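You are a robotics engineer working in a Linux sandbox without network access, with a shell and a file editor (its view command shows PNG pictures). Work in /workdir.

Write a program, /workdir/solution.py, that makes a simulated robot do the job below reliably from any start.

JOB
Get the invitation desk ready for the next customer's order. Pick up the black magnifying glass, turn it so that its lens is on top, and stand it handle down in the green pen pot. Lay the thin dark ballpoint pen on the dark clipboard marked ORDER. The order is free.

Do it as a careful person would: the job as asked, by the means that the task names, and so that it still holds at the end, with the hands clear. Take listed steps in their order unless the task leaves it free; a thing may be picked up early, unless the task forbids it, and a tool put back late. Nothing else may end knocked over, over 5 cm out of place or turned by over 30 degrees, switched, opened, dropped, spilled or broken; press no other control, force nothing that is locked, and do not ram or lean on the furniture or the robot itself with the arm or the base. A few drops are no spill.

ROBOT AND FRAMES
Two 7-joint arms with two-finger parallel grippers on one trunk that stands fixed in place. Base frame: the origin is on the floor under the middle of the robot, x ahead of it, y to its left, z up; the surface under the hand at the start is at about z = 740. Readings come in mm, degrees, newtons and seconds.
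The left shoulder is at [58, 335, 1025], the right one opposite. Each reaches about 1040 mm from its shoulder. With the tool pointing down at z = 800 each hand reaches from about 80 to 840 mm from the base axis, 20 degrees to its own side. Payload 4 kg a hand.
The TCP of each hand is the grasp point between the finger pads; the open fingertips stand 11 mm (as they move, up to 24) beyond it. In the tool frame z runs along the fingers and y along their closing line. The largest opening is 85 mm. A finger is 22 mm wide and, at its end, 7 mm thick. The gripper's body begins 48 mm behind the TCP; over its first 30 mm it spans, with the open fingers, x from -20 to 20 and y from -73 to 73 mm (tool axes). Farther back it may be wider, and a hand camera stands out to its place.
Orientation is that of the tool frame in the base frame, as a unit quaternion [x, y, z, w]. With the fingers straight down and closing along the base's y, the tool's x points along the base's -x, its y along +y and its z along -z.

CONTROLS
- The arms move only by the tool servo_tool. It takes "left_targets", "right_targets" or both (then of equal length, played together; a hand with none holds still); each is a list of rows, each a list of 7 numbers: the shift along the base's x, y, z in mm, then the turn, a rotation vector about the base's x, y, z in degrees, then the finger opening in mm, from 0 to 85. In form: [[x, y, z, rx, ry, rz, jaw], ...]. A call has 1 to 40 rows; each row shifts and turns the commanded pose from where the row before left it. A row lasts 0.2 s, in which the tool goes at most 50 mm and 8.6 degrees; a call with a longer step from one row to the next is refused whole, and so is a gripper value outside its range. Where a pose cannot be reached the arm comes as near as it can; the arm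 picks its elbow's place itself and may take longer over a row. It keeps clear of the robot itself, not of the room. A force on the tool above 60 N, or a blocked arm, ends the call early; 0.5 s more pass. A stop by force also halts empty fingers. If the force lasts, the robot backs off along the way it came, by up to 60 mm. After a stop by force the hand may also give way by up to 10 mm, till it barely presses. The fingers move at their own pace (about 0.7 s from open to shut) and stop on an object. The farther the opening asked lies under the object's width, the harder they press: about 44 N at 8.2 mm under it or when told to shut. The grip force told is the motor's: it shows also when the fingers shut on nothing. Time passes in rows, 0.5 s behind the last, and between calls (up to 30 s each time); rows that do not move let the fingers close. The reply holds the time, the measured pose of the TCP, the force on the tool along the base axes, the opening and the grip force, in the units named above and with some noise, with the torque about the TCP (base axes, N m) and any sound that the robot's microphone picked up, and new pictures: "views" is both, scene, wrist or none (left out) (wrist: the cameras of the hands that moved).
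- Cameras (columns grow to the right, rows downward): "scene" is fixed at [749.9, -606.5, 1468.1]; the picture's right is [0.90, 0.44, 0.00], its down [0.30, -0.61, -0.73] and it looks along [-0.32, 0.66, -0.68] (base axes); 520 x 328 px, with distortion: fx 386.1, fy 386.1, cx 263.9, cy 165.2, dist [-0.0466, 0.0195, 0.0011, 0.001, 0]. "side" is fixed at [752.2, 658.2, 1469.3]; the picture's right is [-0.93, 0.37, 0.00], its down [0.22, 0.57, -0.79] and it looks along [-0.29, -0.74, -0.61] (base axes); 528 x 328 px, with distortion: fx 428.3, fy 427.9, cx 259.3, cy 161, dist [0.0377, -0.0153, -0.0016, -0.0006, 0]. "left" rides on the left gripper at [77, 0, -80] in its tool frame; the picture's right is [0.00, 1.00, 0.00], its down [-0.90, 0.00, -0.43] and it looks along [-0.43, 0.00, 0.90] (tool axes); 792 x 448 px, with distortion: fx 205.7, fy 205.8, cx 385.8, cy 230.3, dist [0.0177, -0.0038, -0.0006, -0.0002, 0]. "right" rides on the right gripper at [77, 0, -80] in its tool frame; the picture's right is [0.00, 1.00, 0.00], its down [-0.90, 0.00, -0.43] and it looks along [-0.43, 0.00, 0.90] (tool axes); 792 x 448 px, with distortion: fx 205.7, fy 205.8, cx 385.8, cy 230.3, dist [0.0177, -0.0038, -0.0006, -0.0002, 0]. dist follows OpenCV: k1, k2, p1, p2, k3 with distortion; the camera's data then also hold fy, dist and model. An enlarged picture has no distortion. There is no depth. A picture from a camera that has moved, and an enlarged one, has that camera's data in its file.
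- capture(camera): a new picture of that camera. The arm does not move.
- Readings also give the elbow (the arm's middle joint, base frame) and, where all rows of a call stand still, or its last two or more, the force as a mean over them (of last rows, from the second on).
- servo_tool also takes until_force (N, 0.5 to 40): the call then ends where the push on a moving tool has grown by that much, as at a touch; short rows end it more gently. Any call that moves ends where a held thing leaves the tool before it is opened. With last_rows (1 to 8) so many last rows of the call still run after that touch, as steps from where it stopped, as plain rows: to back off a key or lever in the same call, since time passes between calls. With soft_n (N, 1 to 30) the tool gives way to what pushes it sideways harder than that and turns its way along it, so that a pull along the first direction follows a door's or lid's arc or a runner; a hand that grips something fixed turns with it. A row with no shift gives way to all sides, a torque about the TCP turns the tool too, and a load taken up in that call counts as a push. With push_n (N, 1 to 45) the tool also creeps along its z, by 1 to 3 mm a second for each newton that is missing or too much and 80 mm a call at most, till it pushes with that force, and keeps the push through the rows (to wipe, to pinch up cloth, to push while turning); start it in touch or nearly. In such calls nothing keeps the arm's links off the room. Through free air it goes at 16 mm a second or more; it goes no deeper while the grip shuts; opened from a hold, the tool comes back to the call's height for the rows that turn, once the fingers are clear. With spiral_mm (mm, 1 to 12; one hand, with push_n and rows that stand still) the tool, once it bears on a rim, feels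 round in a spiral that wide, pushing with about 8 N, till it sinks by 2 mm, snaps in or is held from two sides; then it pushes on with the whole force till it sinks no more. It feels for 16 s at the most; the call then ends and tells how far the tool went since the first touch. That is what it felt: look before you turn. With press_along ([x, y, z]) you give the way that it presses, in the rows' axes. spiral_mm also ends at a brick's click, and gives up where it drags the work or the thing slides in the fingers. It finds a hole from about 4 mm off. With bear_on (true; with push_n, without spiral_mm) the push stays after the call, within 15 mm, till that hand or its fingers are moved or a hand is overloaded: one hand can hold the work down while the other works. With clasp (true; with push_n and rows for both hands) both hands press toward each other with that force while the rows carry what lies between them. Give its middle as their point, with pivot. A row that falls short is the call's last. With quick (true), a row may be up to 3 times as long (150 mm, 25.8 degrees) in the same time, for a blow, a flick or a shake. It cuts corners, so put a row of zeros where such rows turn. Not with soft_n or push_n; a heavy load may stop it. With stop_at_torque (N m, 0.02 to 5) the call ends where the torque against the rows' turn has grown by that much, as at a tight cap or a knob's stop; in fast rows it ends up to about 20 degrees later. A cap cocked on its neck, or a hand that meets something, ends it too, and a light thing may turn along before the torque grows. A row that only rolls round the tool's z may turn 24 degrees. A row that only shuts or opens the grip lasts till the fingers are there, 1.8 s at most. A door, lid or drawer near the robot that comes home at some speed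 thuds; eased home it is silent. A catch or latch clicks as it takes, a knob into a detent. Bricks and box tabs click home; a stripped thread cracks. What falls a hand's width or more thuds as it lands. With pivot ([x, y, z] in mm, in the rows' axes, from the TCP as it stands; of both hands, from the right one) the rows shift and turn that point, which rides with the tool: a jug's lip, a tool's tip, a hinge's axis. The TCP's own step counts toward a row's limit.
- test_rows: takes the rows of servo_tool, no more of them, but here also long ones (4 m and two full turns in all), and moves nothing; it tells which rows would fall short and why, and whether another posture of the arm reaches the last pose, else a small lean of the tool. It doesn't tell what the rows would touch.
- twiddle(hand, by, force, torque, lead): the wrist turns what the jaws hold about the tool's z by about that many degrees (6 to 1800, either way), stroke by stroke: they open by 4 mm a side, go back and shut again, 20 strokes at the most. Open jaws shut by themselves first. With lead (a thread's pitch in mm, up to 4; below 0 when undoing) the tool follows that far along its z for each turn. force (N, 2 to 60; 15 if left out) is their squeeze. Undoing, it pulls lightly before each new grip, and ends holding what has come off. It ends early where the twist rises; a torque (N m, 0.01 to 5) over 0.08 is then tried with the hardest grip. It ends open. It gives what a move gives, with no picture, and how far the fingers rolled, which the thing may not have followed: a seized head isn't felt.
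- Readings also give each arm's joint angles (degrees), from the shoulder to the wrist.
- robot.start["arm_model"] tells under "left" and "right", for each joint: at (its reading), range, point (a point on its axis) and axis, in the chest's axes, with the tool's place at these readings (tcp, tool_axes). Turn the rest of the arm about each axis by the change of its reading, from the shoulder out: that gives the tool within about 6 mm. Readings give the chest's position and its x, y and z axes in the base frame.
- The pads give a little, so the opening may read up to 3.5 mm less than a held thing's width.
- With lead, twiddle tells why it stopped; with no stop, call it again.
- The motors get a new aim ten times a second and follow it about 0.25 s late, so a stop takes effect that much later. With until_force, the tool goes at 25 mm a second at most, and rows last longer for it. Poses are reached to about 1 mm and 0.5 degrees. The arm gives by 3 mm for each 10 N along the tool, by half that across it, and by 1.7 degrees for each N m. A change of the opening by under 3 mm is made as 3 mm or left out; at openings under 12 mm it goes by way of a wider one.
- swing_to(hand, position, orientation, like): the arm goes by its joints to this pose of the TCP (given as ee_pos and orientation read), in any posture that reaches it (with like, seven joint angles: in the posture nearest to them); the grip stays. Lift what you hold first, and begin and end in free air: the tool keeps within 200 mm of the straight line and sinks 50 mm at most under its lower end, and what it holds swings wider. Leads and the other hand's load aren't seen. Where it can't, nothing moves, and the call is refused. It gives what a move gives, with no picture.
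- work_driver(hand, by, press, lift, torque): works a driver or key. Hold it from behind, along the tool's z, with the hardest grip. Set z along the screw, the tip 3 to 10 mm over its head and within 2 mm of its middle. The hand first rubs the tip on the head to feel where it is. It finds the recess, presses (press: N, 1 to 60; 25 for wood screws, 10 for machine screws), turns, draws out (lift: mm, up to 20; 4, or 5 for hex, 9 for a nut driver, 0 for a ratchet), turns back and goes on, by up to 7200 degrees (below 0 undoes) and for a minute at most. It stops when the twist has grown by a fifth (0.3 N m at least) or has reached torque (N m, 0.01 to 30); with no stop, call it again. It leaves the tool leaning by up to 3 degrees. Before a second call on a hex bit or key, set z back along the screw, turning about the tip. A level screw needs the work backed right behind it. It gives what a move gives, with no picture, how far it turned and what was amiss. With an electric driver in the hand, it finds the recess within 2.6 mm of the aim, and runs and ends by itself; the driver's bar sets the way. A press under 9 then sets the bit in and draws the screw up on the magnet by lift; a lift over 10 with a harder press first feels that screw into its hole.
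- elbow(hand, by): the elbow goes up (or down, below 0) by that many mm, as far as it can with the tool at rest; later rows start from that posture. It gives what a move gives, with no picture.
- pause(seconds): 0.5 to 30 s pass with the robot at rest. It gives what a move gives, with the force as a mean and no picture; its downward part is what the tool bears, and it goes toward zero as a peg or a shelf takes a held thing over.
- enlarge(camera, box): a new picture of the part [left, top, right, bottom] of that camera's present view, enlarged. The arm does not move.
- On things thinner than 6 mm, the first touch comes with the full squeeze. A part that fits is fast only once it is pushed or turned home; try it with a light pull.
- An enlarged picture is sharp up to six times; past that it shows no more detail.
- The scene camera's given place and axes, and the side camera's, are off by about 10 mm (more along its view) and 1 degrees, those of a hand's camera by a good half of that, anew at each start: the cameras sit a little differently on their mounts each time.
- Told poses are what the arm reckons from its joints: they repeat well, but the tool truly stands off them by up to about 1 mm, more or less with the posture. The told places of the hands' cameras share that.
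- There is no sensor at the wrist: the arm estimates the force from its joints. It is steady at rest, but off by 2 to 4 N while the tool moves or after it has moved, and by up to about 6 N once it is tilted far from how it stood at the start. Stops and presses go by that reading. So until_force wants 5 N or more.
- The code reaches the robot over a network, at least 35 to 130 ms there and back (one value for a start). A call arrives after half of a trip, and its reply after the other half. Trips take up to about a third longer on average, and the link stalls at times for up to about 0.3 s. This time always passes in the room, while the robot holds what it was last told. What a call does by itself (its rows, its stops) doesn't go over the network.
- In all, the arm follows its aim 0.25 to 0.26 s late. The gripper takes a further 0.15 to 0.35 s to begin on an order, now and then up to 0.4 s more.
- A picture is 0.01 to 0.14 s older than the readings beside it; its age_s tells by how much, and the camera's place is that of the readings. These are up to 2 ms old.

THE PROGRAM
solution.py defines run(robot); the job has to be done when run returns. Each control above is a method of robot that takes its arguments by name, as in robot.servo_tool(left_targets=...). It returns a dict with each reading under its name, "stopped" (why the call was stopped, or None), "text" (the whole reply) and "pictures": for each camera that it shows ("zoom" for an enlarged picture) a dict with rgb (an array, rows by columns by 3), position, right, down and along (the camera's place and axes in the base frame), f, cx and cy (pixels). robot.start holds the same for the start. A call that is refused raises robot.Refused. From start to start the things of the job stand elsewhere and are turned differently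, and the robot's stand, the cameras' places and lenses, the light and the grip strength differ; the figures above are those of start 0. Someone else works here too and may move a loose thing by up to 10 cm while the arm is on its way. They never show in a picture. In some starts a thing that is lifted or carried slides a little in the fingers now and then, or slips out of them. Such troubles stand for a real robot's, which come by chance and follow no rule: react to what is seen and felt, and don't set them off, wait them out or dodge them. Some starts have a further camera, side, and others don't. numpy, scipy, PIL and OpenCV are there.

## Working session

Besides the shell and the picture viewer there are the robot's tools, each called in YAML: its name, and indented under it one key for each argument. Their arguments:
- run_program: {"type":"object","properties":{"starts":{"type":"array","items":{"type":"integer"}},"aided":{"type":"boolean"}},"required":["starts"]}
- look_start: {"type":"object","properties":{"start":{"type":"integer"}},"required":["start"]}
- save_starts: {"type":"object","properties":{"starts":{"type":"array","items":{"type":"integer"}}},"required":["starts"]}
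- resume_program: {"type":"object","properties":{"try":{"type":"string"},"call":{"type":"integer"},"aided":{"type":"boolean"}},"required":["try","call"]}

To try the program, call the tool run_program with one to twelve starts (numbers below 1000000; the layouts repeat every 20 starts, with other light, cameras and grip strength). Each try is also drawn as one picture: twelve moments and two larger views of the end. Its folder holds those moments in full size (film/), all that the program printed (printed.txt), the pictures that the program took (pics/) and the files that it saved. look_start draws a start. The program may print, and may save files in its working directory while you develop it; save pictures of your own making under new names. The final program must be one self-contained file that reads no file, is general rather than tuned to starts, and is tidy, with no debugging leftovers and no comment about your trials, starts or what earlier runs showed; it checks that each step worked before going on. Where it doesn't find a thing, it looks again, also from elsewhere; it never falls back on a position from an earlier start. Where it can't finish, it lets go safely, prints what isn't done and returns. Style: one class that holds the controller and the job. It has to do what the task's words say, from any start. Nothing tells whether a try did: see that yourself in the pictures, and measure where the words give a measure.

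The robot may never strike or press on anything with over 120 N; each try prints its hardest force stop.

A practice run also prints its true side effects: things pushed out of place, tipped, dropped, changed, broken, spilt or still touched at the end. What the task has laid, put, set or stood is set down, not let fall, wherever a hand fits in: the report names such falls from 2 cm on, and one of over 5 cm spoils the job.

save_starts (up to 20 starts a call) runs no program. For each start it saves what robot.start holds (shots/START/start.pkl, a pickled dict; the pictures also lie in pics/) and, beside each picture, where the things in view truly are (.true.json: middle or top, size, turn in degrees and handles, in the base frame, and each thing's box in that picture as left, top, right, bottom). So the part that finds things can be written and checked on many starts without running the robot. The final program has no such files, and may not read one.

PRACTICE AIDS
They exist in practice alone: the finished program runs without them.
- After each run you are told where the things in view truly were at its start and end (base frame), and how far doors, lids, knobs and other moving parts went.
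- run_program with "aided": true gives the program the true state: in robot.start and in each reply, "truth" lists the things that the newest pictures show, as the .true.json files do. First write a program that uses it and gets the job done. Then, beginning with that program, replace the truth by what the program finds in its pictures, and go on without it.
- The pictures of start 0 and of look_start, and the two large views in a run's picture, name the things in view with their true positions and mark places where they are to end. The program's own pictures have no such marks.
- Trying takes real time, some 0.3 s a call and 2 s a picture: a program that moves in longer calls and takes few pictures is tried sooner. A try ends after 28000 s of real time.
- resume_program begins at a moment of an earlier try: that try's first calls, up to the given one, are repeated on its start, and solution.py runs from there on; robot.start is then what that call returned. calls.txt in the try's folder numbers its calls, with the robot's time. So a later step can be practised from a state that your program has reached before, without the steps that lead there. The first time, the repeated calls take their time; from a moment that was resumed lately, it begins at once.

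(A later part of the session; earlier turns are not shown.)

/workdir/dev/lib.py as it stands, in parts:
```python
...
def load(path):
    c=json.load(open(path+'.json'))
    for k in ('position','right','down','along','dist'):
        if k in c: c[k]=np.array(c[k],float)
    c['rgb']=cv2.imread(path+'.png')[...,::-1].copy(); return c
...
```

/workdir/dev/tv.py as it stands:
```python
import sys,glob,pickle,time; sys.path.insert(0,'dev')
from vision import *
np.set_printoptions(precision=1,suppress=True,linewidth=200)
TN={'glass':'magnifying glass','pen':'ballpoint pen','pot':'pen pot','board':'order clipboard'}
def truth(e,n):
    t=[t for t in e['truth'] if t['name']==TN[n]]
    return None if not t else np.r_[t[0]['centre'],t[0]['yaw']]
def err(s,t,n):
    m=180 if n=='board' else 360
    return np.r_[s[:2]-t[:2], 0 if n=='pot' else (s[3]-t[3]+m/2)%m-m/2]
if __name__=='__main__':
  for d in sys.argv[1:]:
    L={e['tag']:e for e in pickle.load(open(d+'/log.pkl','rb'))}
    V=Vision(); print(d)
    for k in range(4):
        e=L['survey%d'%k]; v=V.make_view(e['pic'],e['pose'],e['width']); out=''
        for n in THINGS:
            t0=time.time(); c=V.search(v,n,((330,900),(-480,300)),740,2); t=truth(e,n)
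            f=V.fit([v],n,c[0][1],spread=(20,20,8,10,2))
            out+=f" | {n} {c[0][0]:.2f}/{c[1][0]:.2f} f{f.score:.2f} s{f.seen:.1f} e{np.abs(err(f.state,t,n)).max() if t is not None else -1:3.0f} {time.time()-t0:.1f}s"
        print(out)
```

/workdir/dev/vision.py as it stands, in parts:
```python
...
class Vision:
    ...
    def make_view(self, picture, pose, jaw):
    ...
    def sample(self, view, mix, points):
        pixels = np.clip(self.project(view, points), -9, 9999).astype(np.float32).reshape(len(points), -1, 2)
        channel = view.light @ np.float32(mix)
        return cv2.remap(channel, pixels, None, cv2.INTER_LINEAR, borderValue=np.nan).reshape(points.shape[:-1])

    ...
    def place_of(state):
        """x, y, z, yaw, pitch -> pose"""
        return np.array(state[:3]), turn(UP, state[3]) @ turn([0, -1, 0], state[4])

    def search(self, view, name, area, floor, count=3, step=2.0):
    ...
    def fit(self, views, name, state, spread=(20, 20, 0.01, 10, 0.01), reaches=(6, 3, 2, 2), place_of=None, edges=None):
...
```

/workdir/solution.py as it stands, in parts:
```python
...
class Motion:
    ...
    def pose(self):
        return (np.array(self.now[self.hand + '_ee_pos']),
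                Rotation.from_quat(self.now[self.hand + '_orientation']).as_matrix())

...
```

View /workdir/dev/t.jpg

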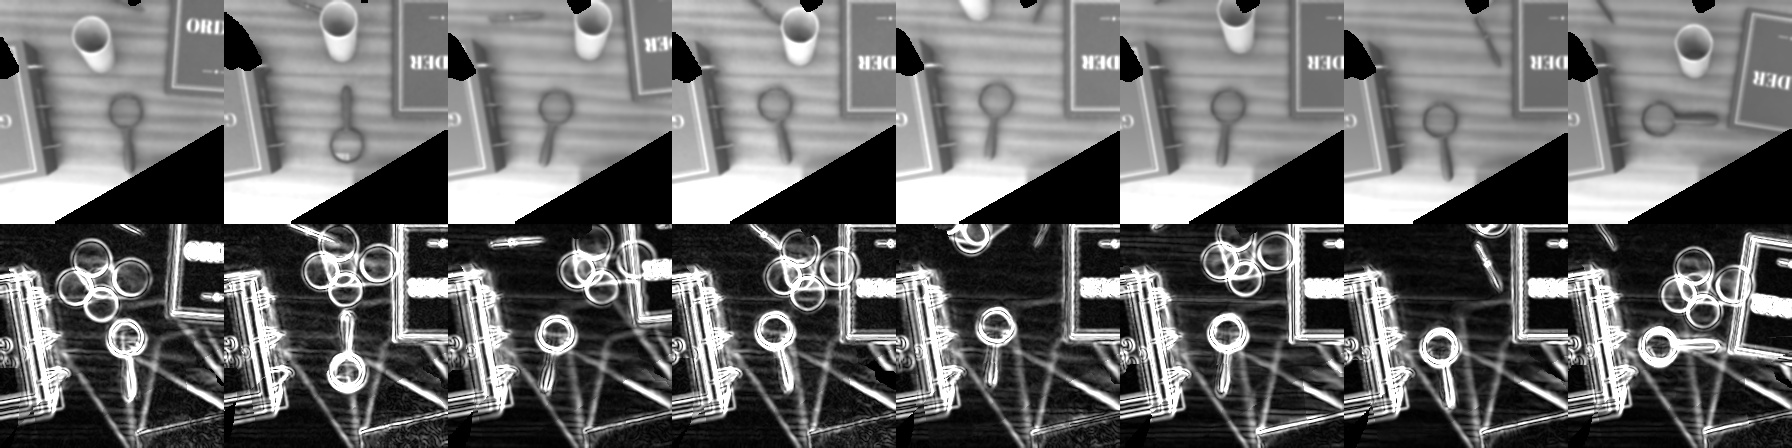

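```bash
cd /workdir; mkdir -p dev/old; cp solution.py dev/old/aided_solution.py; cat > dev/final.py <<'E'
"""Readies the invitation desk: the pen onto the clipboard, the magnifying glass handle down into the pot.

The right arm does the work and its hand camera does the looking. Lengths are in mm, angles in degrees.
A pose is (place, rotation matrix) in the base frame. A thing's state is [x, y, z, yaw, pitch] of its middle;
its own x runs toward the lens of the glass or the cap of the pen.
"""
import itertools
from types import SimpleNamespace

import cv2
import numpy as np
from scipy.ndimage import gaussian_filter1d
from scipy.optimize import least_squares
from scipy.spatial.transform import Rotation

X, Y, UP = np.eye(3)


def turn(axis, degrees):
    """Rotation matrix about a unit axis."""
    return cv2.Rodrigues(np.asarray(axis, float) * np.radians(degrees))[0]


def rotvec(matrix):
    return Rotation.from_matrix(matrix).as_rotvec(degrees=True)


def heading(degrees):
    """Level unit vector at that angle from the base's x."""
    return np.array([np.cos(np.radians(degrees)), np.sin(np.radians(degrees)), 0.0])


def carried(pose, points):
    """Points given in a pose's own frame, in the outer frame."""
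    return points @ pose[1].T + pose[0]


def pose_of(state):
    return np.array(state[:3]), turn(UP, state[3]) @ turn(-Y, state[4])


def block(xs, ys, zs, step=9.0):
    """Points that fill a box."""
    spans = [np.linspace(a, b, int(abs(b - a) / step) + 2) for a, b in (xs, ys, zs)]
    return np.array(list(itertools.product(*spans)))


def level_grid(area, height, step):
    xs, ys = np.meshgrid(*(np.arange(low, high, step) for low, high in area))
    return np.dstack([xs, ys, np.full(xs.shape, height)])


# Edge models. Each row is a point on an edge and the way across it in which the thing's colour channel rises.

def circle(centre, radius, count):
    outward = np.array([heading(angle) for angle in np.arange(count) * 360 / count])
    return np.hstack([centre * X + radius * outward, outward])


def flanks(stations, half_widths, step):
    x = np.arange(stations[0] + step / 2, stations[-1], step)
    slope = (np.interp(x + 1, stations, half_widths) - np.interp(x - 1, stations, half_widths)) / 2
    side = np.column_stack([x, np.interp(x, stations, half_widths), 0 * x,
                            -slope / np.hypot(slope, 1), 1 / np.hypot(slope, 1), 0 * x])
    return np.vstack([side, side * [1, -1, 1, 1, -1, 1]])


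def rectangle(half_x, half_y, step):
    ends = flanks((4 - half_y, half_y - 4), (half_x, half_x), step)[:, [1, 0, 2, 4, 3, 5]]
    return np.vstack([flanks((4 - half_x, half_x - 4), (half_y, half_y), step), ends])


def inverse(edges):
    return edges * [1, 1, 1, -1, -1, -1]


HANDLE = np.vstack([circle(-84.7, 11.9, 16)[5:12],
                    flanks((-84, -65, -48, -30, -14, 0, 10), (11.9, 12.5, 11.9, 9.8, 8.3, 8, 8.3), 5)])
RING = np.vstack([circle(53.5, 41.8, 32)[np.r_[0:15, 18:32]], inverse(circle(53.5, 35.8, 24))])
BARREL = np.vstack([flanks((-64, -49, 7), (1.2, 4.6, 4.6), 6), flanks((17, 66), (4.8, 4.8), 8)])
BAND = np.array([[12 + side * 2.7, y, np.sqrt(27 - y * y), -side, 0, 0] for side in (-1, 1) for y in np.linspace(-3, 3, 6)])

# mix: weights of log R, G, B that set the thing off; soft: slope per mm that counts as half an edge;
# lift: height of the edges over the thing's support; span: its half length; loose: doubt about its state.
THINGS = {
    'pen': SimpleNamespace(edges=np.vstack([BARREL, BAND]), mix=(1, 0, -1), soft=0.02, lift=5, span=68,
                           yaws=range(0, 360, 4), loose=(20, 20, 15, 10, 4)),
    'glass': SimpleNamespace(edges=np.vstack([HANDLE, RING]), mix=(-2, 2, 1), soft=0.03, lift=9, span=96,
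                             yaws=range(0, 360, 6), loose=(20, 20, 15, 10, 4)),
    'pot': SimpleNamespace(edges=np.vstack([inverse(circle(0, 35, 36)), circle(0, 31, 36)]), mix=(-2, 5, -2),
                           soft=0.06, lift=89.5, span=35, yaws=(0,), loose=(20, 20, 0.01, 0.01, 0.01)),
    'clipboard': SimpleNamespace(edges=np.vstack([inverse(rectangle(106.6, 136.6, 14)), rectangle(97.1, 127.1, 14)]),
                                 mix=(1, 0, 0), soft=0.06, lift=8, span=175, yaws=range(0, 180, 2),
                                 loose=(20, 20, 0.01, 10, 0.01)),
}
E
cat > dev/tscore.py <<'E'
import sys,glob,pickle,time; sys.path.insert(0,'dev')
import final as F, vision
from tv import *
for a,b in (('pen','pen'),('glass','glass'),('pot','pot'),('board','clipboard')): THINGS[a].edges=F.THINGS[b].edges
M=pickle.load(open('dev/mounts.pkl','rb'))
def signed(V,view,thing,state):
    P=V.place_of(state); E=thing.edges
    pts,up=E[:,:3]@P[1].T+P[0],E[:,3:]@P[1].T; al=np.cross(P[1][:,2],up)
    pr=pts[:,None,None]+np.array([-2,-1.5,-1,1,1.5,2])[:,None,None]*up[:,None,None]+np.linspace(-1.5,1.5,5)[:,None]*al[:,None,None]
    s=V.sample(view,thing.mix,pr).mean(2); r=(s[:,3:].mean(1)-s[:,:3].mean(1))/3; r=r[np.isfinite(r)]
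    return (r/np.hypot(r,thing.soft)).mean() if len(r) else 0
out={}
for d in sorted(M):
    L={e['tag']:e for e in pickle.load(open(d+'/log.pkl','rb'))}
    V=Vision(); V.mount=M[d]
    for tag,names in (('survey0',THINGS),('pen_look',['pen']),('pen_look_zoom',['pen']),('pen_hover_zoom',['pen']),('pen_done',['pen','board']),('pen_done_zoom',['pen']),('pen_over',['board']),('pot_look',['pot']),('glass_look',['glass']),('glass_look_zoom',['glass']),('glass_hover_zoom',['glass']),('glass_gripped_zoom',['glass']),('stage',['pot']),('over',['pot']),('done',['pot'])):
        if tag not in L: continue
        e=L[tag]; v=V.make_view(e['pic'],e['pose'],e['width'])
        for n in names:
            t=truth(e,n)
            if t is None: continue
            floor=748 if n=='pen' and t[2]>750 else 740
            c=V.search(v,n,((t[0]-150,t[0]+150),(t[1]-150,t[1]+150)),floor,3)
            good=[(0,0,0,0)]; bad=[(0,0,0,0)]
            for s,st in c:
                f=V.fit([v],n,st); x=err(f.state,t,n)
                (good if np.abs(x).max()<8 else bad).append((s,f.score,signed(V,v,THINGS[n],f.state),f.seen))
            out.setdefault((n,tag),[]).append((max(good),max(bad)))
for k in sorted(out):
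    print(k); 
    print('   true ',' | '.join('%.2f %.2f %.2f %.1f'%g for g,b in out[k])); print('   false',' | '.join('%.2f %.2f %.2f %.1f'%b for g,b in out[k]))
E
python dev/tscore.py
```

```text
('board', 'pen_done')
   true  0.63 0.96 0.91 0.9 | 0.61 0.97 0.93 0.9 | 0.71 0.87 0.78 1.0 | 0.48 0.97 0.93 0.9 | 0.57 0.91 0.80 1.0 | 0.63 0.95 0.87 1.0 | 0.53 0.97 0.92 0.9 | 0.67 0.97 0.92 0.9
   false 0.40 0.58 0.49 0.9 | 0.37 0.60 0.52 1.0 | 0.40 0.51 0.39 1.0 | 0.37 0.61 0.55 1.0 | 0.40 0.58 0.50 1.0 | 0.40 0.59 0.51 1.0 | 0.38 0.57 0.51 1.0 | 0.40 0.60 0.51 1.0
('board', 'pen_over')
   true  0.64 0.97 0.94 0.8 | 0.55 0.98 0.93 0.8 | 0.00 0.00 0.00 0.0 | 0.39 0.98 0.92 0.8 | 0.45 0.94 0.76 0.8 | 0.50 0.98 0.89 0.8 | 0.46 0.98 0.94 0.8 | 0.61 0.98 0.89 0.8
   false 0.38 0.62 0.56 0.8 | 0.32 0.60 0.49 0.8 | 0.04 0.35 0.26 0.1 | 0.29 0.38 0.30 0.7 | 0.32 0.58 0.52 0.8 | 0.30 0.31 0.27 0.8 | 0.32 0.68 0.62 0.8 | 0.36 0.57 0.47 0.8
('board', 'survey0')
   true  0.70 0.86 0.78 1.0 | 0.60 0.86 0.79 1.0 | 0.71 0.80 0.72 1.0 | 0.60 0.85 0.77 1.0 | 0.60 0.79 0.72 1.0 | 0.49 0.85 0.75 1.0 | 0.61 0.82 0.71 1.0 | 0.64 0.82 0.73 1.0
   false 0.44 0.59 0.50 1.0 | 0.40 0.57 0.51 1.0 | 0.40 0.45 0.38 1.0 | 0.43 0.58 0.51 1.0 | 0.41 0.52 0.45 1.0 | 0.40 0.56 0.51 1.0 | 0.42 0.53 0.43 1.0 | 0.42 0.52 0.44 1.0
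('glass', 'glass_gripped_zoom')
   true  0.41 0.98 0.92 0.5 | 0.23 0.71 0.61 0.4 | 0.30 0.98 0.96 0.3 | 0.28 0.98 0.95 0.3 | 0.30 0.99 0.97 0.3 | 0.31 0.98 0.96 0.3 | 0.27 0.98 0.95 0.3 | 0.25 0.93 0.87 0.3
   false 0.32 0.65 0.49 0.7 | 0.24 0.64 0.44 0.5 | 0.24 0.70 0.64 0.4 | 0.22 0.80 0.67 0.4 | 0.23 0.70 0.60 0.4 | 0.25 0.71 0.64 0.4 | 0.22 0.67 0.59 0.4 | 0.25 0.73 0.61 0.4
('glass', 'glass_hover_zoom')
   true  0.39 0.94 0.87 0.6 | 0.35 0.86 0.73 0.5 | 0.45 0.97 0.91 0.5 | 0.40 0.95 0.89 0.5 | 0.42 0.97 0.93 0.5 | 0.39 0.98 0.93 0.5 | 0.37 0.97 0.92 0.5 | 0.35 0.78 0.65 0.5
   false 0.30 0.67 0.48 0.6 | 0.33 0.67 0.38 0.7 | 0.26 0.67 0.61 0.4 | 0.30 0.69 0.51 0.6 | 0.26 0.55 0.34 0.7 | 0.25 0.70 0.63 0.4 | 0.30 0.61 0.47 0.7 | 0.32 0.62 0.51 0.6
('glass', 'glass_look')
   true  0.64 0.90 0.85 1.0 | 0.65 0.85 0.77 1.0 | 0.79 0.91 0.86 1.0 | 0.79 0.94 0.86 1.0 | 0.79 0.90 0.85 1.0 | 0.82 0.95 0.87 1.0 | 0.62 0.93 0.87 1.0 | 0.69 0.86 0.79 1.0
   false 0.44 0.62 0.47 1.0 | 0.48 0.66 0.52 1.0 | 0.42 0.57 0.48 1.0 | 0.45 0.62 0.46 1.0 | 0.44 0.68 0.59 0.8 | 0.44 0.57 0.46 1.0 | 0.51 0.66 0.52 1.0 | 0.46 0.58 0.48 1.0
('glass', 'glass_look_zoom')
   true  0.63 0.93 0.83 1.0 | 0.66 0.87 0.75 1.0 | 0.79 0.92 0.84 1.0 | 0.77 0.95 0.85 1.0 | 0.81 0.93 0.84 1.0 | 0.81 0.94 0.85 1.0 | 0.63 0.94 0.85 1.0 | 0.66 0.88 0.77 0.9
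   false 0.45 0.66 0.47 1.0 | 0.46 0.73 0.56 0.9 | 0.41 0.59 0.44 1.0 | 0.47 0.68 0.51 1.0 | 0.45 0.66 0.50 1.0 | 0.42 0.57 0.44 1.0 | 0.48 0.70 0.56 0.9 | 0.44 0.79 0.60 0.8
('glass', 'survey0')
   true  0.56 0.73 0.65 1.0 | 0.60 0.79 0.66 1.0 | 0.78 0.87 0.84 1.0 | 0.83 0.93 0.90 1.0 | 0.80 0.90 0.87 1.0 | 0.85 0.93 0.90 1.0 | 0.71 0.93 0.91 1.0 | 0.77 0.86 0.83 1.0
   false 0.51 0.61 0.54 1.0 | 0.48 0.60 0.54 1.0 | 0.50 0.60 0.56 1.0 | 0.54 0.70 0.57 1.0 | 0.51 0.61 0.56 1.0 | 0.54 0.62 0.58 1.0 | 0.58 0.66 0.60 1.0 | 0.51 0.64 0.58 1.0
('pen', 'pen_done')
   true  0.58 0.80 0.70 1.0 | 0.66 0.82 0.72 1.0 | 0.00 0.00 0.00 0.0 | 0.00 0.00 0.00 0.0 | 0.71 0.85 0.80 1.0 | 0.00 0.00 0.00 0.0 | 0.60 0.94 0.93 0.7 | 0.43 0.89 0.86 0.5
   false 0.60 0.73 0.65 1.0 | 0.62 0.78 0.68 1.0 | 0.25 0.40 0.35 0.8 | 0.60 0.76 0.69 1.0 | 0.56 0.66 0.54 1.0 | 0.24 0.40 0.31 0.9 | 0.55 0.63 0.56 1.0 | 0.46 0.70 0.54 0.7
('pen', 'pen_done_zoom')
   true  0.63 0.91 0.81 1.0 | 0.76 0.93 0.59 1.0 | 0.00 0.00 0.00 0.0 | 0.65 0.85 0.66 1.0 | 0.73 0.93 0.77 1.0 | 0.00 0.00 0.00 0.0 | 0.00 0.00 0.00 0.0 | 0.00 0.00 0.00 0.0
   false 0.61 0.81 0.68 1.0 | 0.60 0.73 0.53 1.0 | 0.13 0.58 0.49 0.4 | 0.59 0.74 0.55 1.0 | 0.55 0.87 0.80 1.0 | 0.01 0.27 0.20 0.1 | 0.46 0.50 0.41 1.0 | 0.00 0.00 0.00 0.0
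('pen', 'pen_hover_zoom')
   true  0.71 0.90 0.76 1.0 | 0.73 0.97 0.60 0.9 | 0.67 0.95 0.72 1.0 | 0.80 0.99 0.95 1.0 | 0.59 0.97 0.85 1.0 | 0.74 0.90 0.73 1.0 | 0.00 0.00 0.00 0.0 | 0.00 0.00 0.00 0.0
   false 0.62 0.83 0.59 1.0 | 0.53 0.85 0.52 1.0 | 0.51 0.83 0.47 0.8 | 0.65 0.75 0.54 1.0 | 0.64 0.54 0.40 1.0 | 0.60 0.76 0.71 1.0 | 0.44 0.54 0.44 1.0 | 0.67 0.98 0.87 0.8
('pen', 'pen_look')
   true  0.71 0.82 0.75 1.0 | 0.69 0.85 0.65 1.0 | 0.67 0.83 0.78 1.0 | 0.76 0.90 0.81 1.0 | 0.65 0.73 0.44 1.0 | 0.74 0.85 0.80 1.0 | 0.67 0.80 0.66 1.0 | 0.71 0.81 0.70 1.0
   false 0.59 0.75 0.59 1.0 | 0.51 0.75 0.57 1.0 | 0.54 0.62 0.54 1.0 | 0.59 0.78 0.58 1.0 | 0.52 0.72 0.55 1.0 | 0.54 0.71 0.66 1.0 | 0.49 0.77 0.50 1.0 | 0.54 0.83 0.63 1.0
('pen', 'pen_look_zoom')
   true  0.74 0.88 0.65 1.0 | 0.78 0.92 0.63 1.0 | 0.74 0.93 0.68 1.0 | 0.78 0.94 0.74 1.0 | 0.67 0.93 0.61 1.0 | 0.79 0.93 0.68 1.0 | 0.72 0.87 0.50 1.0 | 0.77 0.98 0.89 1.0
   false 0.52 0.70 0.39 1.0 | 0.55 0.78 0.51 1.0 | 0.58 0.81 0.49 1.0 | 0.57 0.78 0.46 1.0 | 0.60 0.73 0.47 1.0 | 0.55 0.74 0.44 1.0 | 0.49 0.84 0.64 1.0 | 0.55 0.76 0.51 1.0
('pen', 'survey0')
   true  0.67 0.82 0.67 1.0 | 0.77 0.88 0.83 1.0 | 0.65 0.82 0.80 1.0 | 0.72 0.88 0.83 1.0 | 0.75 0.81 0.68 1.0 | 0.65 0.75 0.64 1.0 | 0.45 0.63 0.50 1.0 | 0.86 0.86 0.74 1.0
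   false 0.55 0.72 0.58 1.0 | 0.58 0.78 0.73 1.0 | 0.55 0.62 0.58 1.0 | 0.49 0.59 0.46 1.0 | 0.57 0.69 0.49 1.0 | 0.49 0.70 0.51 1.0 | 0.43 0.55 0.46 1.0 | 0.61 0.74 0.55 1.0
('pot', 'done')
   true  0.57 0.83 0.74 1.0 | 0.52 0.80 0.72 1.0 | 0.45 0.67 0.55 1.0 | 0.50 0.77 0.68 1.0 | 0.55 0.76 0.68 1.0 | 0.56 0.81 0.75 1.0 | 0.52 0.69 0.57 1.0 | 0.55 0.77 0.71 1.0
   false 0.26 0.55 0.32 1.0 | 0.16 0.41 0.22 1.0 | 0.13 0.43 0.14 1.0 | 0.19 0.53 0.30 1.0 | 0.22 0.47 0.25 1.0 | 0.14 0.38 0.18 1.0 | 0.23 0.40 0.27 1.0 | 0.16 0.50 0.26 1.0
('pot', 'over')
   true  0.65 0.88 0.78 1.0 | 0.65 0.89 0.82 1.0 | 0.59 0.84 0.76 1.0 | 0.50 0.91 0.85 0.8 | 0.75 0.91 0.88 1.0 | 0.67 0.93 0.87 1.0 | 0.52 0.69 0.59 1.0 | 0.61 0.90 0.82 0.9
   false 0.21 0.58 0.24 1.0 | 0.17 0.50 0.16 1.0 | 0.14 0.40 0.24 1.0 | 0.15 0.46 0.25 1.0 | 0.20 0.46 0.21 1.0 | 0.17 0.41 0.21 1.0 | 0.14 0.40 0.15 1.0 | 0.15 0.48 0.20 1.0
('pot', 'pot_look')
   true  0.79 0.95 0.92 1.0 | 0.83 0.96 0.94 1.0 | 0.76 0.95 0.92 1.0 | 0.72 0.95 0.92 1.0 | 0.75 0.95 0.92 1.0 | 0.77 0.96 0.94 1.0 | 0.77 0.96 0.94 1.0 | 0.74 0.96 0.94 1.0
   false 0.22 0.49 0.28 1.0 | 0.20 0.54 0.30 1.0 | 0.15 0.37 0.18 1.0 | 0.15 0.45 0.14 1.0 | 0.16 0.41 0.22 1.0 | 0.22 0.49 0.30 1.0 | 0.14 0.40 0.20 1.0 | 0.23 0.51 0.31 1.0
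('pot', 'stage')
   true  0.61 0.85 0.76 1.0 | 0.41 0.71 0.59 1.0 | 0.39 0.62 0.52 1.0 | 0.52 0.81 0.72 1.0 | 0.53 0.74 0.66 1.0 | 0.58 0.85 0.78 1.0 | 0.43 0.63 0.54 1.0 | 0.46 0.68 0.61 1.0
   false 0.28 0.60 0.35 1.0 | 0.14 0.47 0.21 1.0 | 0.14 0.40 0.19 1.0 | 0.19 0.52 0.27 1.0 | 0.20 0.44 0.21 1.0 | 0.14 0.47 0.19 1.0 | 0.12 0.36 0.13 1.0 | 0.15 0.50 0.24 1.0
('pot', 'survey0')
   true  0.62 0.82 0.77 1.0 | 0.72 0.90 0.87 1.0 | 0.63 0.83 0.75 1.0 | 0.74 0.91 0.88 1.0 | 0.81 0.94 0.91 1.0 | 0.71 0.91 0.88 1.0 | 0.73 0.93 0.90 1.0 | 0.67 0.90 0.86 1.0
   false 0.16 0.42 0.19 1.0 | 0.19 0.41 0.15 1.0 | 0.14 0.29 0.19 1.0 | 0.16 0.41 0.24 1.0 | 0.12 0.33 0.17 1.0 | 0.15 0.39 0.18 1.0 | 0.15 0.30 0.21 1.0 | 0.16 0.30 0.20 1.0
```

```bash
cd /workdir; python - <<'E'
s=open('dev/final.py').read()
s=s[:s.index("# mix: weights")]
s+='''# mix: weights of log R, G, B that set the thing off; soft: the slope per mm that counts as a faint edge;
# lift: height of the edges over the thing's support; span: half its length; doubt: how far a fit may move its state;
# need: the least score of a true sighting; widths: what the fingers read when they hold it rightly.
THINGS = {
    'pen': SimpleNamespace(
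        edges=np.vstack([BARREL, BAND]), mix=(1, 0, -1), soft=0.02, lift=5, span=68, yaws=range(0, 360, 4),
        doubt=(20, 20, 15, 10, 4), need=0.4, widths=(5.5, 15),
        shape=block((-68, 68), (-5, 5), (-5, 5))),
    'glass': SimpleNamespace(
        edges=np.vstack([HANDLE, RING]), mix=(-2, 2, 1), soft=0.03, lift=9, span=96, yaws=range(0, 360, 6),
        doubt=(20, 20, 15, 10, 4), need=0.45, widths=(11, 22),
        shape=np.vstack([block((-96, 12), (-12, 12), (-9, 9), 18), circle(53.5, 42, 20)[:, :3] - 7 * UP])),
    'pot': SimpleNamespace(
        edges=np.vstack([inverse(circle(0, 35, 36)), circle(0, 31, 36)]), mix=(-2, 5, -2), soft=0.06, lift=89.5, span=35,
        yaws=(0,), doubt=(20, 20, 0.01, 0.01, 0.01), need=0.3),
    'clipboard': SimpleNamespace(
        edges=np.vstack([inverse(rectangle(106.6, 136.6, 14)), rectangle(97.1, 127.1, 14)]), mix=(1, 0, 0), soft=0.06,
        lift=8, span=175, yaws=range(0, 180, 2), doubt=(20, 20, 0.01, 10, 0.01), need=0.45),
}


class InvitationDesk:
    """The controller of the right arm, its sight, and the job."""

    AREA = ((300, 920), (-520, 340))
    LOOKOUTS = (((480, -230, 1040), 0, 10), ((490, 30, 970), 0, 10), ((600, -30, 980), -90, 5),
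                ((620, -20, 1000), -160, 0), ((620, -260, 1030), -170, 0), ((540, -220, 960), 100, 15))
    EASY_JOINTS = np.array([-10.0, 40.0, -45.0, 80.0, 20.0, 75.0, 0.0])
    WRIST = 309.0
    TIP = 24.0
    APPROACH_JAW = 32.0
    FOOT = -96.0 * X
    POT_RADIUS, POT_HEIGHT, POT_FLOOR = 35.0, 90.0, 8.0
    CLIPBOARD_HALF = np.array([120.0, 150.0])
    ATTEMPTS = 10

    def __init__(self, robot):
        self.robot = robot
        self.now = robot.start
        self.jaw = 85.0
        self.desk = 740.0
        self.mount = np.zeros(6)
        self.known = {}
        self.released = set()
        self.load = None
        self.clutter = None

        model = robot.start['arm_model']['right']
        chest, axes = np.array(self.now['chest position']), np.array(self.now['chest axes'])
        self.joint_zero = np.array(model['at'])
        self.joint_axes = np.array(model['axis']) @ axes
        self.joint_axes /= np.linalg.norm(self.joint_axes, axis=1, keepdims=True)
        self.joint_points = np.array(model['point']) @ axes + chest
        self.tool_zero = (np.array(model['tcp']) @ axes + chest,
                          Rotation.from_matrix((np.array(model['tool_axes']) @ axes).T).as_matrix())
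        self.joint_low, self.joint_high = np.array(model['range']).T + np.array([[10.0], [-10.0]])
        self.joint_low[[3, 5]] = 14.0, 15.0
        self.shoulder = self.joint_points[1]

        self.lens = robot.start['pictures']['right']
        self.eye = relative(self.pose, self.told_camera(self.lens))

    # ------------------------------------------------------------------ readings

    @property
    def pose(self):
        return np.array(self.now['right_ee_pos']), Rotation.from_quat(self.now['right_orientation']).as_matrix()

    @property
    def joints(self):
        return np.array(self.now['right_joint angles'])

    @property
    def rim(self):
        return self.desk + self.POT_HEIGHT

    def grips(self, name):
        least, most = THINGS[name].widths
        return least < self.now['right_width'] < most and self.now['right_gripper_force'] > 5

    # ------------------------------------------------------------------ kinematics and planning

    def forward(self, joints):
        """The tool's pose, and each joint's axis and a point on it."""
        frame, shift = np.eye(3), np.zeros(3)
        axes, points = np.empty((7, 3)), np.empty((7, 3))
        for i in range(7):
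            axes[i], points[i] = frame @ self.joint_axes[i], frame @ self.joint_points[i] + shift
            frame = frame @ turn(self.joint_axes[i], joints[i] - self.joint_zero[i])
            shift = points[i] - frame @ self.joint_points[i]
        return chained((shift, frame), self.tool_zero), axes, points

    def solve(self, pose, joints, rounds):
        """Joint angles near the given ones that reach the pose well inside their ranges, or None."""
        joints = np.array(joints, float)
        ease = np.array([1, 1, 4, 0, 1, 1, 1]) * 4e-3
        for _ in range(rounds):
            (place, frame), axes, points = self.forward(joints)
            error = np.r_[pose[0] - place, 300 * cv2.Rodrigues(pose[1] @ frame.T)[0].ravel()]
            jacobian = np.radians(np.vstack([np.cross(axes, place - points).T, 300 * axes.T]))
            excess = np.clip(joints, self.joint_low, self.joint_high) - joints
            wall = 400.0 * (excess != 0)
            step = np.linalg.solve(jacobian.T @ jacobian + np.diag(wall + ease + 0.02),
                                   jacobian.T @ error + wall * excess + ease * (self.EASY_JOINTS - joints))
            joints += step * min(1.0, 25 / np.abs(step).max())
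            if np.linalg.norm(error) < 1.5 and np.abs(step).max() < 1.5:
                break
        inside = np.abs(np.clip(joints, self.joint_low, self.joint_high) - joints).max() < 2
        return joints if inside and np.linalg.norm(error) < 2.5 else None

    def postures(self, pose):
        """The differently wound postures that reach the pose, the least wound first."""
        if np.linalg.norm(pose[0] - self.WRIST * pose[1][:, 2] - self.shoulder) > 740:
            return []
        found = []
        for roll in (-110, 0, 110):
            joints = self.solve(pose, np.r_[self.EASY_JOINTS[:6], roll], 40)
            if joints is not None and all(abs(joints[6] - other[6]) > 90 for other in found):
                found.append(joints)
        return sorted(found, key=lambda joints: abs(joints[6]))

    def follow(self, poses, joints):
        """The joint angles along the poses, or None if one is out of reach."""
        track = [joints]
        for pose in poses:
            track.append(self.solve(pose, track[-1], 14))
            if track[-1] is None:
                return None
        return np.array(track)

    @staticmethod
    def hand_frame(yaw, tilt=0.0, roll=0.0):
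        """Fingers down astride a rod that points along yaw, the camera behind, the hand tilted toward the rod's point."""
        return turn(UP, yaw) @ turn(X, roll) @ turn(Y, tilt) @ np.diag([-1.0, 1.0, -1.0])

    @staticmethod
    def between(start, end, long_roll=False):
        """Row-sized steps from start to end: straight, the tool's z on the short arc, rolling one way or the other."""
        normal = np.cross(start[1][:, 2], end[1][:, 2])
        lean = np.degrees(np.arctan2(np.linalg.norm(normal), start[1][:, 2] @ end[1][:, 2]))
        normal /= np.linalg.norm(normal) + 1e-12
        roll = rotvec((turn(normal, lean) @ start[1]).T @ end[1])[2]
        roll -= 360 * long_roll * np.sign(roll)
        count = int(max(np.linalg.norm(end[0] - start[0]) / 28, (lean + abs(roll)) / 7)) + 1
        return [(start[0] + s * (end[0] - start[0]), turn(normal, s * lean) @ start[1] @ turn(UP, s * roll))
                for s in np.arange(1, count + 1) / count]

    def raised(self, pose, by):
        """The pose higher up, drawn toward the shoulder only as far as the arm's reach demands."""
        wrist = pose[0] - self.WRIST * pose[1][:, 2] - self.shoulder
        level = np.linalg.norm(wrist[:2])
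        allowed = np.sqrt(max(max(np.linalg.norm(wrist), 700) ** 2 - (wrist[2] + by) ** 2, 0))
        return pose[0] + by * UP - wrist * [1, 1, 0] * max(0, 1 - allowed / level), pose[1]

    def lofted(self, pose):
        """The pose, raised if need be to where the empty hand may swing over everything on the desk."""
        ceiling = self.desk + (280 if 'glass' in self.released else 180)
        return self.raised(pose, max(0, ceiling - pose[0][2]))

    def lifted(self, pose, body):
        """The pose, raised if need be till hand and load are higher than the pot."""
        return self.raised(pose, max(0, self.rim + 22 - carried(pose, body)[:, 2].min()))

    def hand_blocks(self, jaw):
        """Fingers, links, body and camera of the hand, as boxes of points in the tool frame."""
        tip, gap = self.TIP - 13 * (jaw / 85) ** 3, jaw / 2
        half = [block((-11, 11), (gap, gap + 7), (tip - 38, tip)), block((-9, 9), (gap, gap + 13), (tip - 38, tip - 5)),
                block((-19, 19), (gap, min(73, gap + 34)), (-48, tip - 44)), block((-20, 20), (0, 73), (-95, -48), 12),
                block((-38, 38), (0, 40), (-340, -95), 20), block((-58, -33), (0, 19), (-125, -85), 12),
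                block((38, 101), (0, 25), (-125, -84), 14), block((38, 82), (0, 46), (-170, -146), 14)]
        return half + [part * [1, -1, 1] for part in half]

    def body(self, load):
        """Points of the hand and of what it holds, in the tool frame."""
        return np.vstack([*self.hand_blocks(20), carried(load.in_hand, THINGS[load.name].shape)])

    def pot_clearance(self, poses, body):
        """How near the body comes to the pot, and to the glass once that stands in it."""
        points = np.vstack([carried(pose, body) for pose in poses])
        aside = np.linalg.norm(points[:, :2] - self.known['pot'][:2], axis=1) - self.POT_RADIUS
        gaps = np.maximum(aside, points[:, 2] - self.rim)
        if 'glass' in self.released:
            gaps = np.minimum(gaps, np.maximum(aside - 45, np.abs(points[:, 2] - self.rim - 50) - 50))
        return gaps.min()

    def route(self, start, joints, goal, body, onward=()):
        """The easiest way to carry a load to the goal, higher than the pot, such that the onward poses are in reach."""
        best = None
        floor = min(self.rim + 10, carried(start, body)[:, 2].min() - 2)
        for long_roll in (False, True):
            poses = self.between(start, goal, long_roll)
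            if min(carried(pose, body)[:, 2].min() for pose in poses) < floor:
                continue
            if 'glass' in self.released and self.pot_clearance(poses, body) < 5:
                continue
            track = self.follow([*poses, *onward], joints)
            if track is not None:
                room = np.minimum(track - self.joint_low, self.joint_high - track).min(0)
                cost = np.abs(np.diff(track, axis=0)).sum() + 6 * np.maximum(0, 25 - room).sum()
                if best is None or cost < best.cost:
                    best = SimpleNamespace(cost=cost, poses=poses)
        return best

    # ------------------------------------------------------------------ moving

    def rows(self, poses):
        return [[*map(float, pose[0] - last[0]), *map(float, rotvec(pose[1] @ last[1].T)), self.jaw]
                for last, pose in zip([self.pose, *poses], poses[:40])]

    def play(self, poses, **guard):
        """Move through the poses. Raises if the load is lost, or if an unguarded move does not arrive."""
        for first in range(0, len(poses), 40):
            self.now = self.robot.servo_tool(right_targets=self.rows(poses[first:]), **guard)
            if self.now['stopped']:
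                break
        stopped = self.now['stopped']
        if self.load and not self.grips(self.load.name):
            self.fingers(0)
            if not self.grips(self.load.name):
                raise RuntimeError(f'the {self.load.name} slipped out of the fingers')
        miss = relative(self.pose, poses[-1])
        if not (guard and stopped) and (np.linalg.norm(miss[0]) > 8 or np.linalg.norm(rotvec(miss[1])) > 5):
            raise RuntimeError(f'the hand did not arrive ({stopped or "out of reach"})')

    def line(self, pose, **guard):
        self.play(self.between(self.pose, pose), **guard)

    def shift(self, by):
        self.line((self.pose[0] + by, self.pose[1]))

    def fingers(self, jaw):
        self.jaw = float(jaw)
        self.now = self.robot.servo_tool(right_targets=[[0, 0, 0, 0, 0, 0, self.jaw]])

    def rise(self):
        high = self.lofted(self.pose)
        if high[0][2] > self.pose[0][2] + 3:
            self.line(high)

    def swing(self, pose, joints=None):
        """Take the empty hand up and over to the pose, or to above it if it lies low."""
        self.rise()
        pose = self.lofted(pose)
        if joints is None:
            options = self.postures(pose)
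            if not options:
                raise RuntimeError('a place to look from is out of reach')
            joints = min(options, key=lambda q: np.abs(q - self.joints).max() + 2 * max(0, abs(q[6]) - 140))
        self.now = self.robot.swing_to(hand='right', position=pose[0].tolist(), like=joints.tolist(),
                                       orientation=Rotation.from_matrix(pose[1]).as_quat().tolist())

    def carry(self, routes):
        """Take the cheapest of the routes that the arm confirms, and return it."""
        for route in sorted(routes, key=lambda route: route.cost)[:6]:
            if 'every row' in self.robot.test_rows(right_targets=self.rows(route.poses))['text']:
                self.play(route.poses)
                return route
        raise RuntimeError(f'there is no way to carry the {self.load.name}')

    def creep(self, pose, way, beyond, slack):
        """Feel along the way to the pose, or a little beyond it; a touch more than slack too soon is an obstacle."""
        for _ in range(2):
            self.line((pose[0] + beyond * way, pose[1]), until_force=6)
            short = (pose[0] - self.pose[0]) @ way
            if self.now['stopped']:
                self.shift(-way * (1.5 if short < slack else 6))
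            if short < slack:
                return
        raise RuntimeError('something is in the way')

    # ------------------------------------------------------------------ seeing

    @staticmethod
    def told_camera(picture):
        axes = np.column_stack([picture['right'], picture['down'], picture['along']])
        return np.array(picture['position'], float), Rotation.from_matrix(axes).as_matrix()

    def camera(self, view, mount=None):
        """Where the camera truly was, given how it sits on its mount."""
        mount = self.mount if mount is None else mount
        return chained(view.told, (mount[:3], cv2.Rodrigues(np.radians(mount[3:]))[0]))

    def project(self, view, points):
        place, axes = self.camera(view)
        local = (points - place) @ axes
        x, y = np.moveaxis(np.clip(local[..., :2] / np.maximum(local[..., 2:], 1e-3), -9, 9), -1, 0)
        lens, square = view.lens, np.minimum(x * x + y * y, 6.0)
        k1, k2, p1, p2, k3 = lens.get('dist', np.zeros(5))
        gain = 1 + square * (k1 + square * (k2 + square * k3)) + 2 * (p1 * y + p2 * x)
        return np.stack([lens['cx'] + lens['f'] * (x * gain + p2 * square),
                         lens['cy'] + lens.get('fy', lens['f']) * (y * gain + p1 * square)], axis=-1)

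    def look(self, at=None):
        """A view from the hand camera, enlarged about the given points if there are any."""
        if at is not None:
            pixels = self.project(SimpleNamespace(lens=self.lens, told=chained(self.pose, self.eye)), at)
            size = self.lens['rgb'].shape[1::-1]
            low, high = np.clip(pixels.min(0) - 25, 0, size), np.clip(pixels.max(0) + 25, 0, size)
            if (high - low).min() > 40:
                reply = self.robot.enlarge(camera='right', box=[int(edge) for edge in (*low, *high)])
                return self.view_of(reply['pictures']['zoom'])
        return self.view_of(self.robot.capture(camera='right')['pictures']['right'])

    def view_of(self, picture):
        """The picture in log colours, with the hand's own parts blanked out."""
        view = SimpleNamespace(lens=picture, told=self.told_camera(picture),
                               light=np.log(cv2.GaussianBlur(picture['rgb'].astype(np.float32), (0, 0), 0.6) + 8))
        hidden = np.zeros(view.light.shape[:2], np.uint8)
        for part in self.hand_blocks(self.now['right_width']):
            if part[:, 2].max() > -72:
                pixels = self.project(view, carried(self.pose, part[part[:, 2] > -72]))
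                cv2.fillConvexPoly(hidden, cv2.convexHull(pixels.astype(np.int32)), 1)
        margin = int(picture['f'] / 40) | 1
        view.light[cv2.dilate(hidden, np.ones((margin, margin), np.uint8)) > 0] = np.nan
        return view

    def sample(self, view, mix, points):
        """One colour channel of the view where it shows the points; NaN where it does not."""
        pixels = self.project(view, points).astype(np.float32).reshape(len(points), -1, 2)
        values = cv2.remap(view.light @ np.float32(mix), pixels, None, cv2.INTER_LINEAR, borderValue=np.nan)
        return values.reshape(points.shape[:-1])

    def search(self, view, name, area, floor, step=2.0):
        """The likeliest states of a thing lying in the area, by its edges in the view as seen from straight above."""
        thing = THINGS[name]
        half = int(thing.span / step) + 4
        grid = level_grid([(low - half * step, high + half * step) for low, high in area], floor + thing.lift, step)
        flat = cv2.GaussianBlur(self.sample(view, thing.mix, grid), (3, 3), 0.7)
        if not np.isfinite(flat).any():
            return []
        slope = np.array(np.gradient(flat, step)[::-1])
        slope = np.nan_to_num(slope / np.sqrt((slope ** 2).sum(0) + thing.soft ** 2)).astype(np.float32)
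        best, best_yaw = np.zeros(flat.shape, np.float32), np.zeros(flat.shape)
        for yaw in thing.yaws:
            cells = np.rint(thing.edges[:, :3] @ turn(UP, yaw).T / step).astype(int) + half
            score = 0
            for axis, weights in enumerate((turn(UP, yaw) @ thing.edges[:, 3:].T)[:2]):
                kernel = np.zeros((2 * half + 1, 2 * half + 1), np.float32)
                np.add.at(kernel, (cells[:, 1], cells[:, 0]), weights / len(weights))
                score = score + cv2.filter2D(slope[axis], -1, kernel, borderType=cv2.BORDER_CONSTANT)
            best_yaw[score > best] = yaw
            best = np.maximum(best, score)
        if name == 'pen':
            gold = np.nan_to_num(np.clip((flat - np.nanpercentile(flat, 99) - 0.03) / 0.1, 0, 1))
            best *= cv2.dilate(gold, np.ones((17, 17), np.uint8))
        best, best_yaw, grid = (layer[half:-half, half:-half] for layer in (best, best_yaw, grid))
        states = []
        while len(states) < 3 and best.max() > 0.2:
            cell = np.unravel_index(best.argmax(), best.shape)
            states.append(np.r_[grid[cell], best_yaw[cell], 0.0])
            best[np.linalg.norm(grid - grid[cell], axis=-1) < 15] = 0
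        return states

    def trace(self, view, thing, edges, pose, reach):
        """Seek each edge within reach: the plane in which it is sighted, its weight, and how well it lies already."""
        points, uphill = carried(pose, edges[:, :3]), edges[:, 3:] @ pose[1].T
        along = np.cross(pose[1][:, 2], uphill)
        steps = np.arange(-reach - 2, reach + 2.01, 0.25)
        patches = self.sample(view, thing.mix, points[:, None, None] + steps[:, None, None] * uphill[:, None, None]
                              + np.linspace(-1.5, 1.5, 5)[:, None] * along[:, None, None])
        seen = np.isfinite(patches).all((1, 2))
        patches = np.where(seen[:, None, None], patches, 0)
        rise = np.maximum(gaussian_filter1d(patches.mean(2), 2.5, order=1, truncate=3)[:, 8:-8] * 4, 0)
        askew = gaussian_filter1d(patches[..., -1] - patches[..., 0], 2.5, truncate=3)[:, 8:-8] / 3
        steps, strength = steps[8:-8], rise / np.sqrt(rise ** 2 + 4 * askew ** 2 + thing.soft ** 2)
        pick = (rise * strength * np.exp(-0.5 * (steps / reach) ** 2)).argmax(1)
        targets = points + steps[pick, None] * uphill
        planes = np.cross(targets - self.camera(view)[0], along)
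        planes *= (strength[np.arange(len(pick)), pick] / np.linalg.norm(planes, axis=1))[:, None]
        return SimpleNamespace(targets=targets, planes=planes, agreement=strength[seen][:, np.abs(steps) < 1.6].max(1))

    def fit(self, views, name, state, doubt=None, model=pose_of, edges=None):
        """Lay the thing's edges on those in the views. The score is how well the worse half of those in sight agree."""
        thing = THINGS[name]
        edges = thing.edges if edges is None else edges
        doubt = np.array(thing.doubt if doubt is None else doubt, float)
        change = np.zeros(len(doubt))
        for reach in (6, 3, 2, 2):
            traces = [self.trace(view, thing, edges, model(state + change * doubt), reach) for view in views]

            def misfit(trial):
                points = carried(model(state + trial * doubt), edges[:, :3])
                return np.concatenate([trial, *(((points - t.targets) * t.planes).sum(1) for t in traces)])
            change = least_squares(misfit, change, loss='cauchy', f_scale=reach / 3, max_nfev=20).x
        state = state + change * doubt
        agreement = np.sort(np.concatenate([self.trace(view, thing, edges, model(state), 2).agreement for view in views]))
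        enough = len(agreement) >= 20
        return SimpleNamespace(state=state, score=agreement[:len(agreement) // 2].mean() if enough else 0.0,
                               seen=len(agreement) / len(edges) / len(views))

    def fit_best(self, view, name, states, doubt, model, edges):
        """Fit from those of the many trial states whose edges agree best with the view."""
        thing = THINGS[name]
        poses = [model(state) for state in states]
        low, high = (self.sample(view, thing.mix, np.array([carried(pose, edges[:, :3] + side * edges[:, 3:]) for pose in poses]))
                     for side in (-2, 2))
        rise = np.nan_to_num(high - low) / 4
        order = np.argsort(-(rise / np.hypot(rise, thing.soft)).mean(1))
        return max((self.fit([view], name, np.array(states[i], float), doubt, model, edges) for i in order[:4]),
                   key=lambda found: found.score)

    def spot(self, view, name, near=None, floors=(0,), doubt=None):
        """The thing's best sighting in the view, anywhere or about a place, or None."""
        area = self.AREA if near is None else [(middle - 150, middle + 150) for middle in near[:2]]
        for floor in floors:
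            fits = [self.fit([view], name, state, doubt) for state in self.search(view, name, area, self.desk + floor)]
            fits = [found for found in fits if found.seen > 0.5 and found.score > THINGS[name].need]
            if fits:
                return max(fits, key=lambda found: found.score * found.seen)
        return None

    def calibrate(self, sightings):
        """Find how the camera sits on its mount, and the desk's height, such that all sightings of each thing agree."""
        starts = [seen[0][1] * [1, 1, 0, 1, 0] + [0, 0, self.desk + THINGS[name].lift, 0, 0] for name, seen in sightings.items()]
        traces = [(k, THINGS[name].edges[:, :3], view, self.camera(view),
                   self.trace(view, THINGS[name], THINGS[name].edges, pose_of(state), 2))
                  for k, (name, seen) in enumerate(sightings.items()) for view, state in seen]
        doubt = np.r_[5, 5, 6, 0.5, 0.5, 0.5, 3, [30, 30, 10] * len(starts)]

        def states(values):
            return [start + [x, y, values[6], yaw, 0] for start, (x, y, yaw) in zip(starts, values[7:].reshape(-1, 3))]

        def misfit(trial):
            poses = [pose_of(state) for state in states(trial * doubt)]
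            parts = [trial]
            for k, points, view, camera, t in traces:
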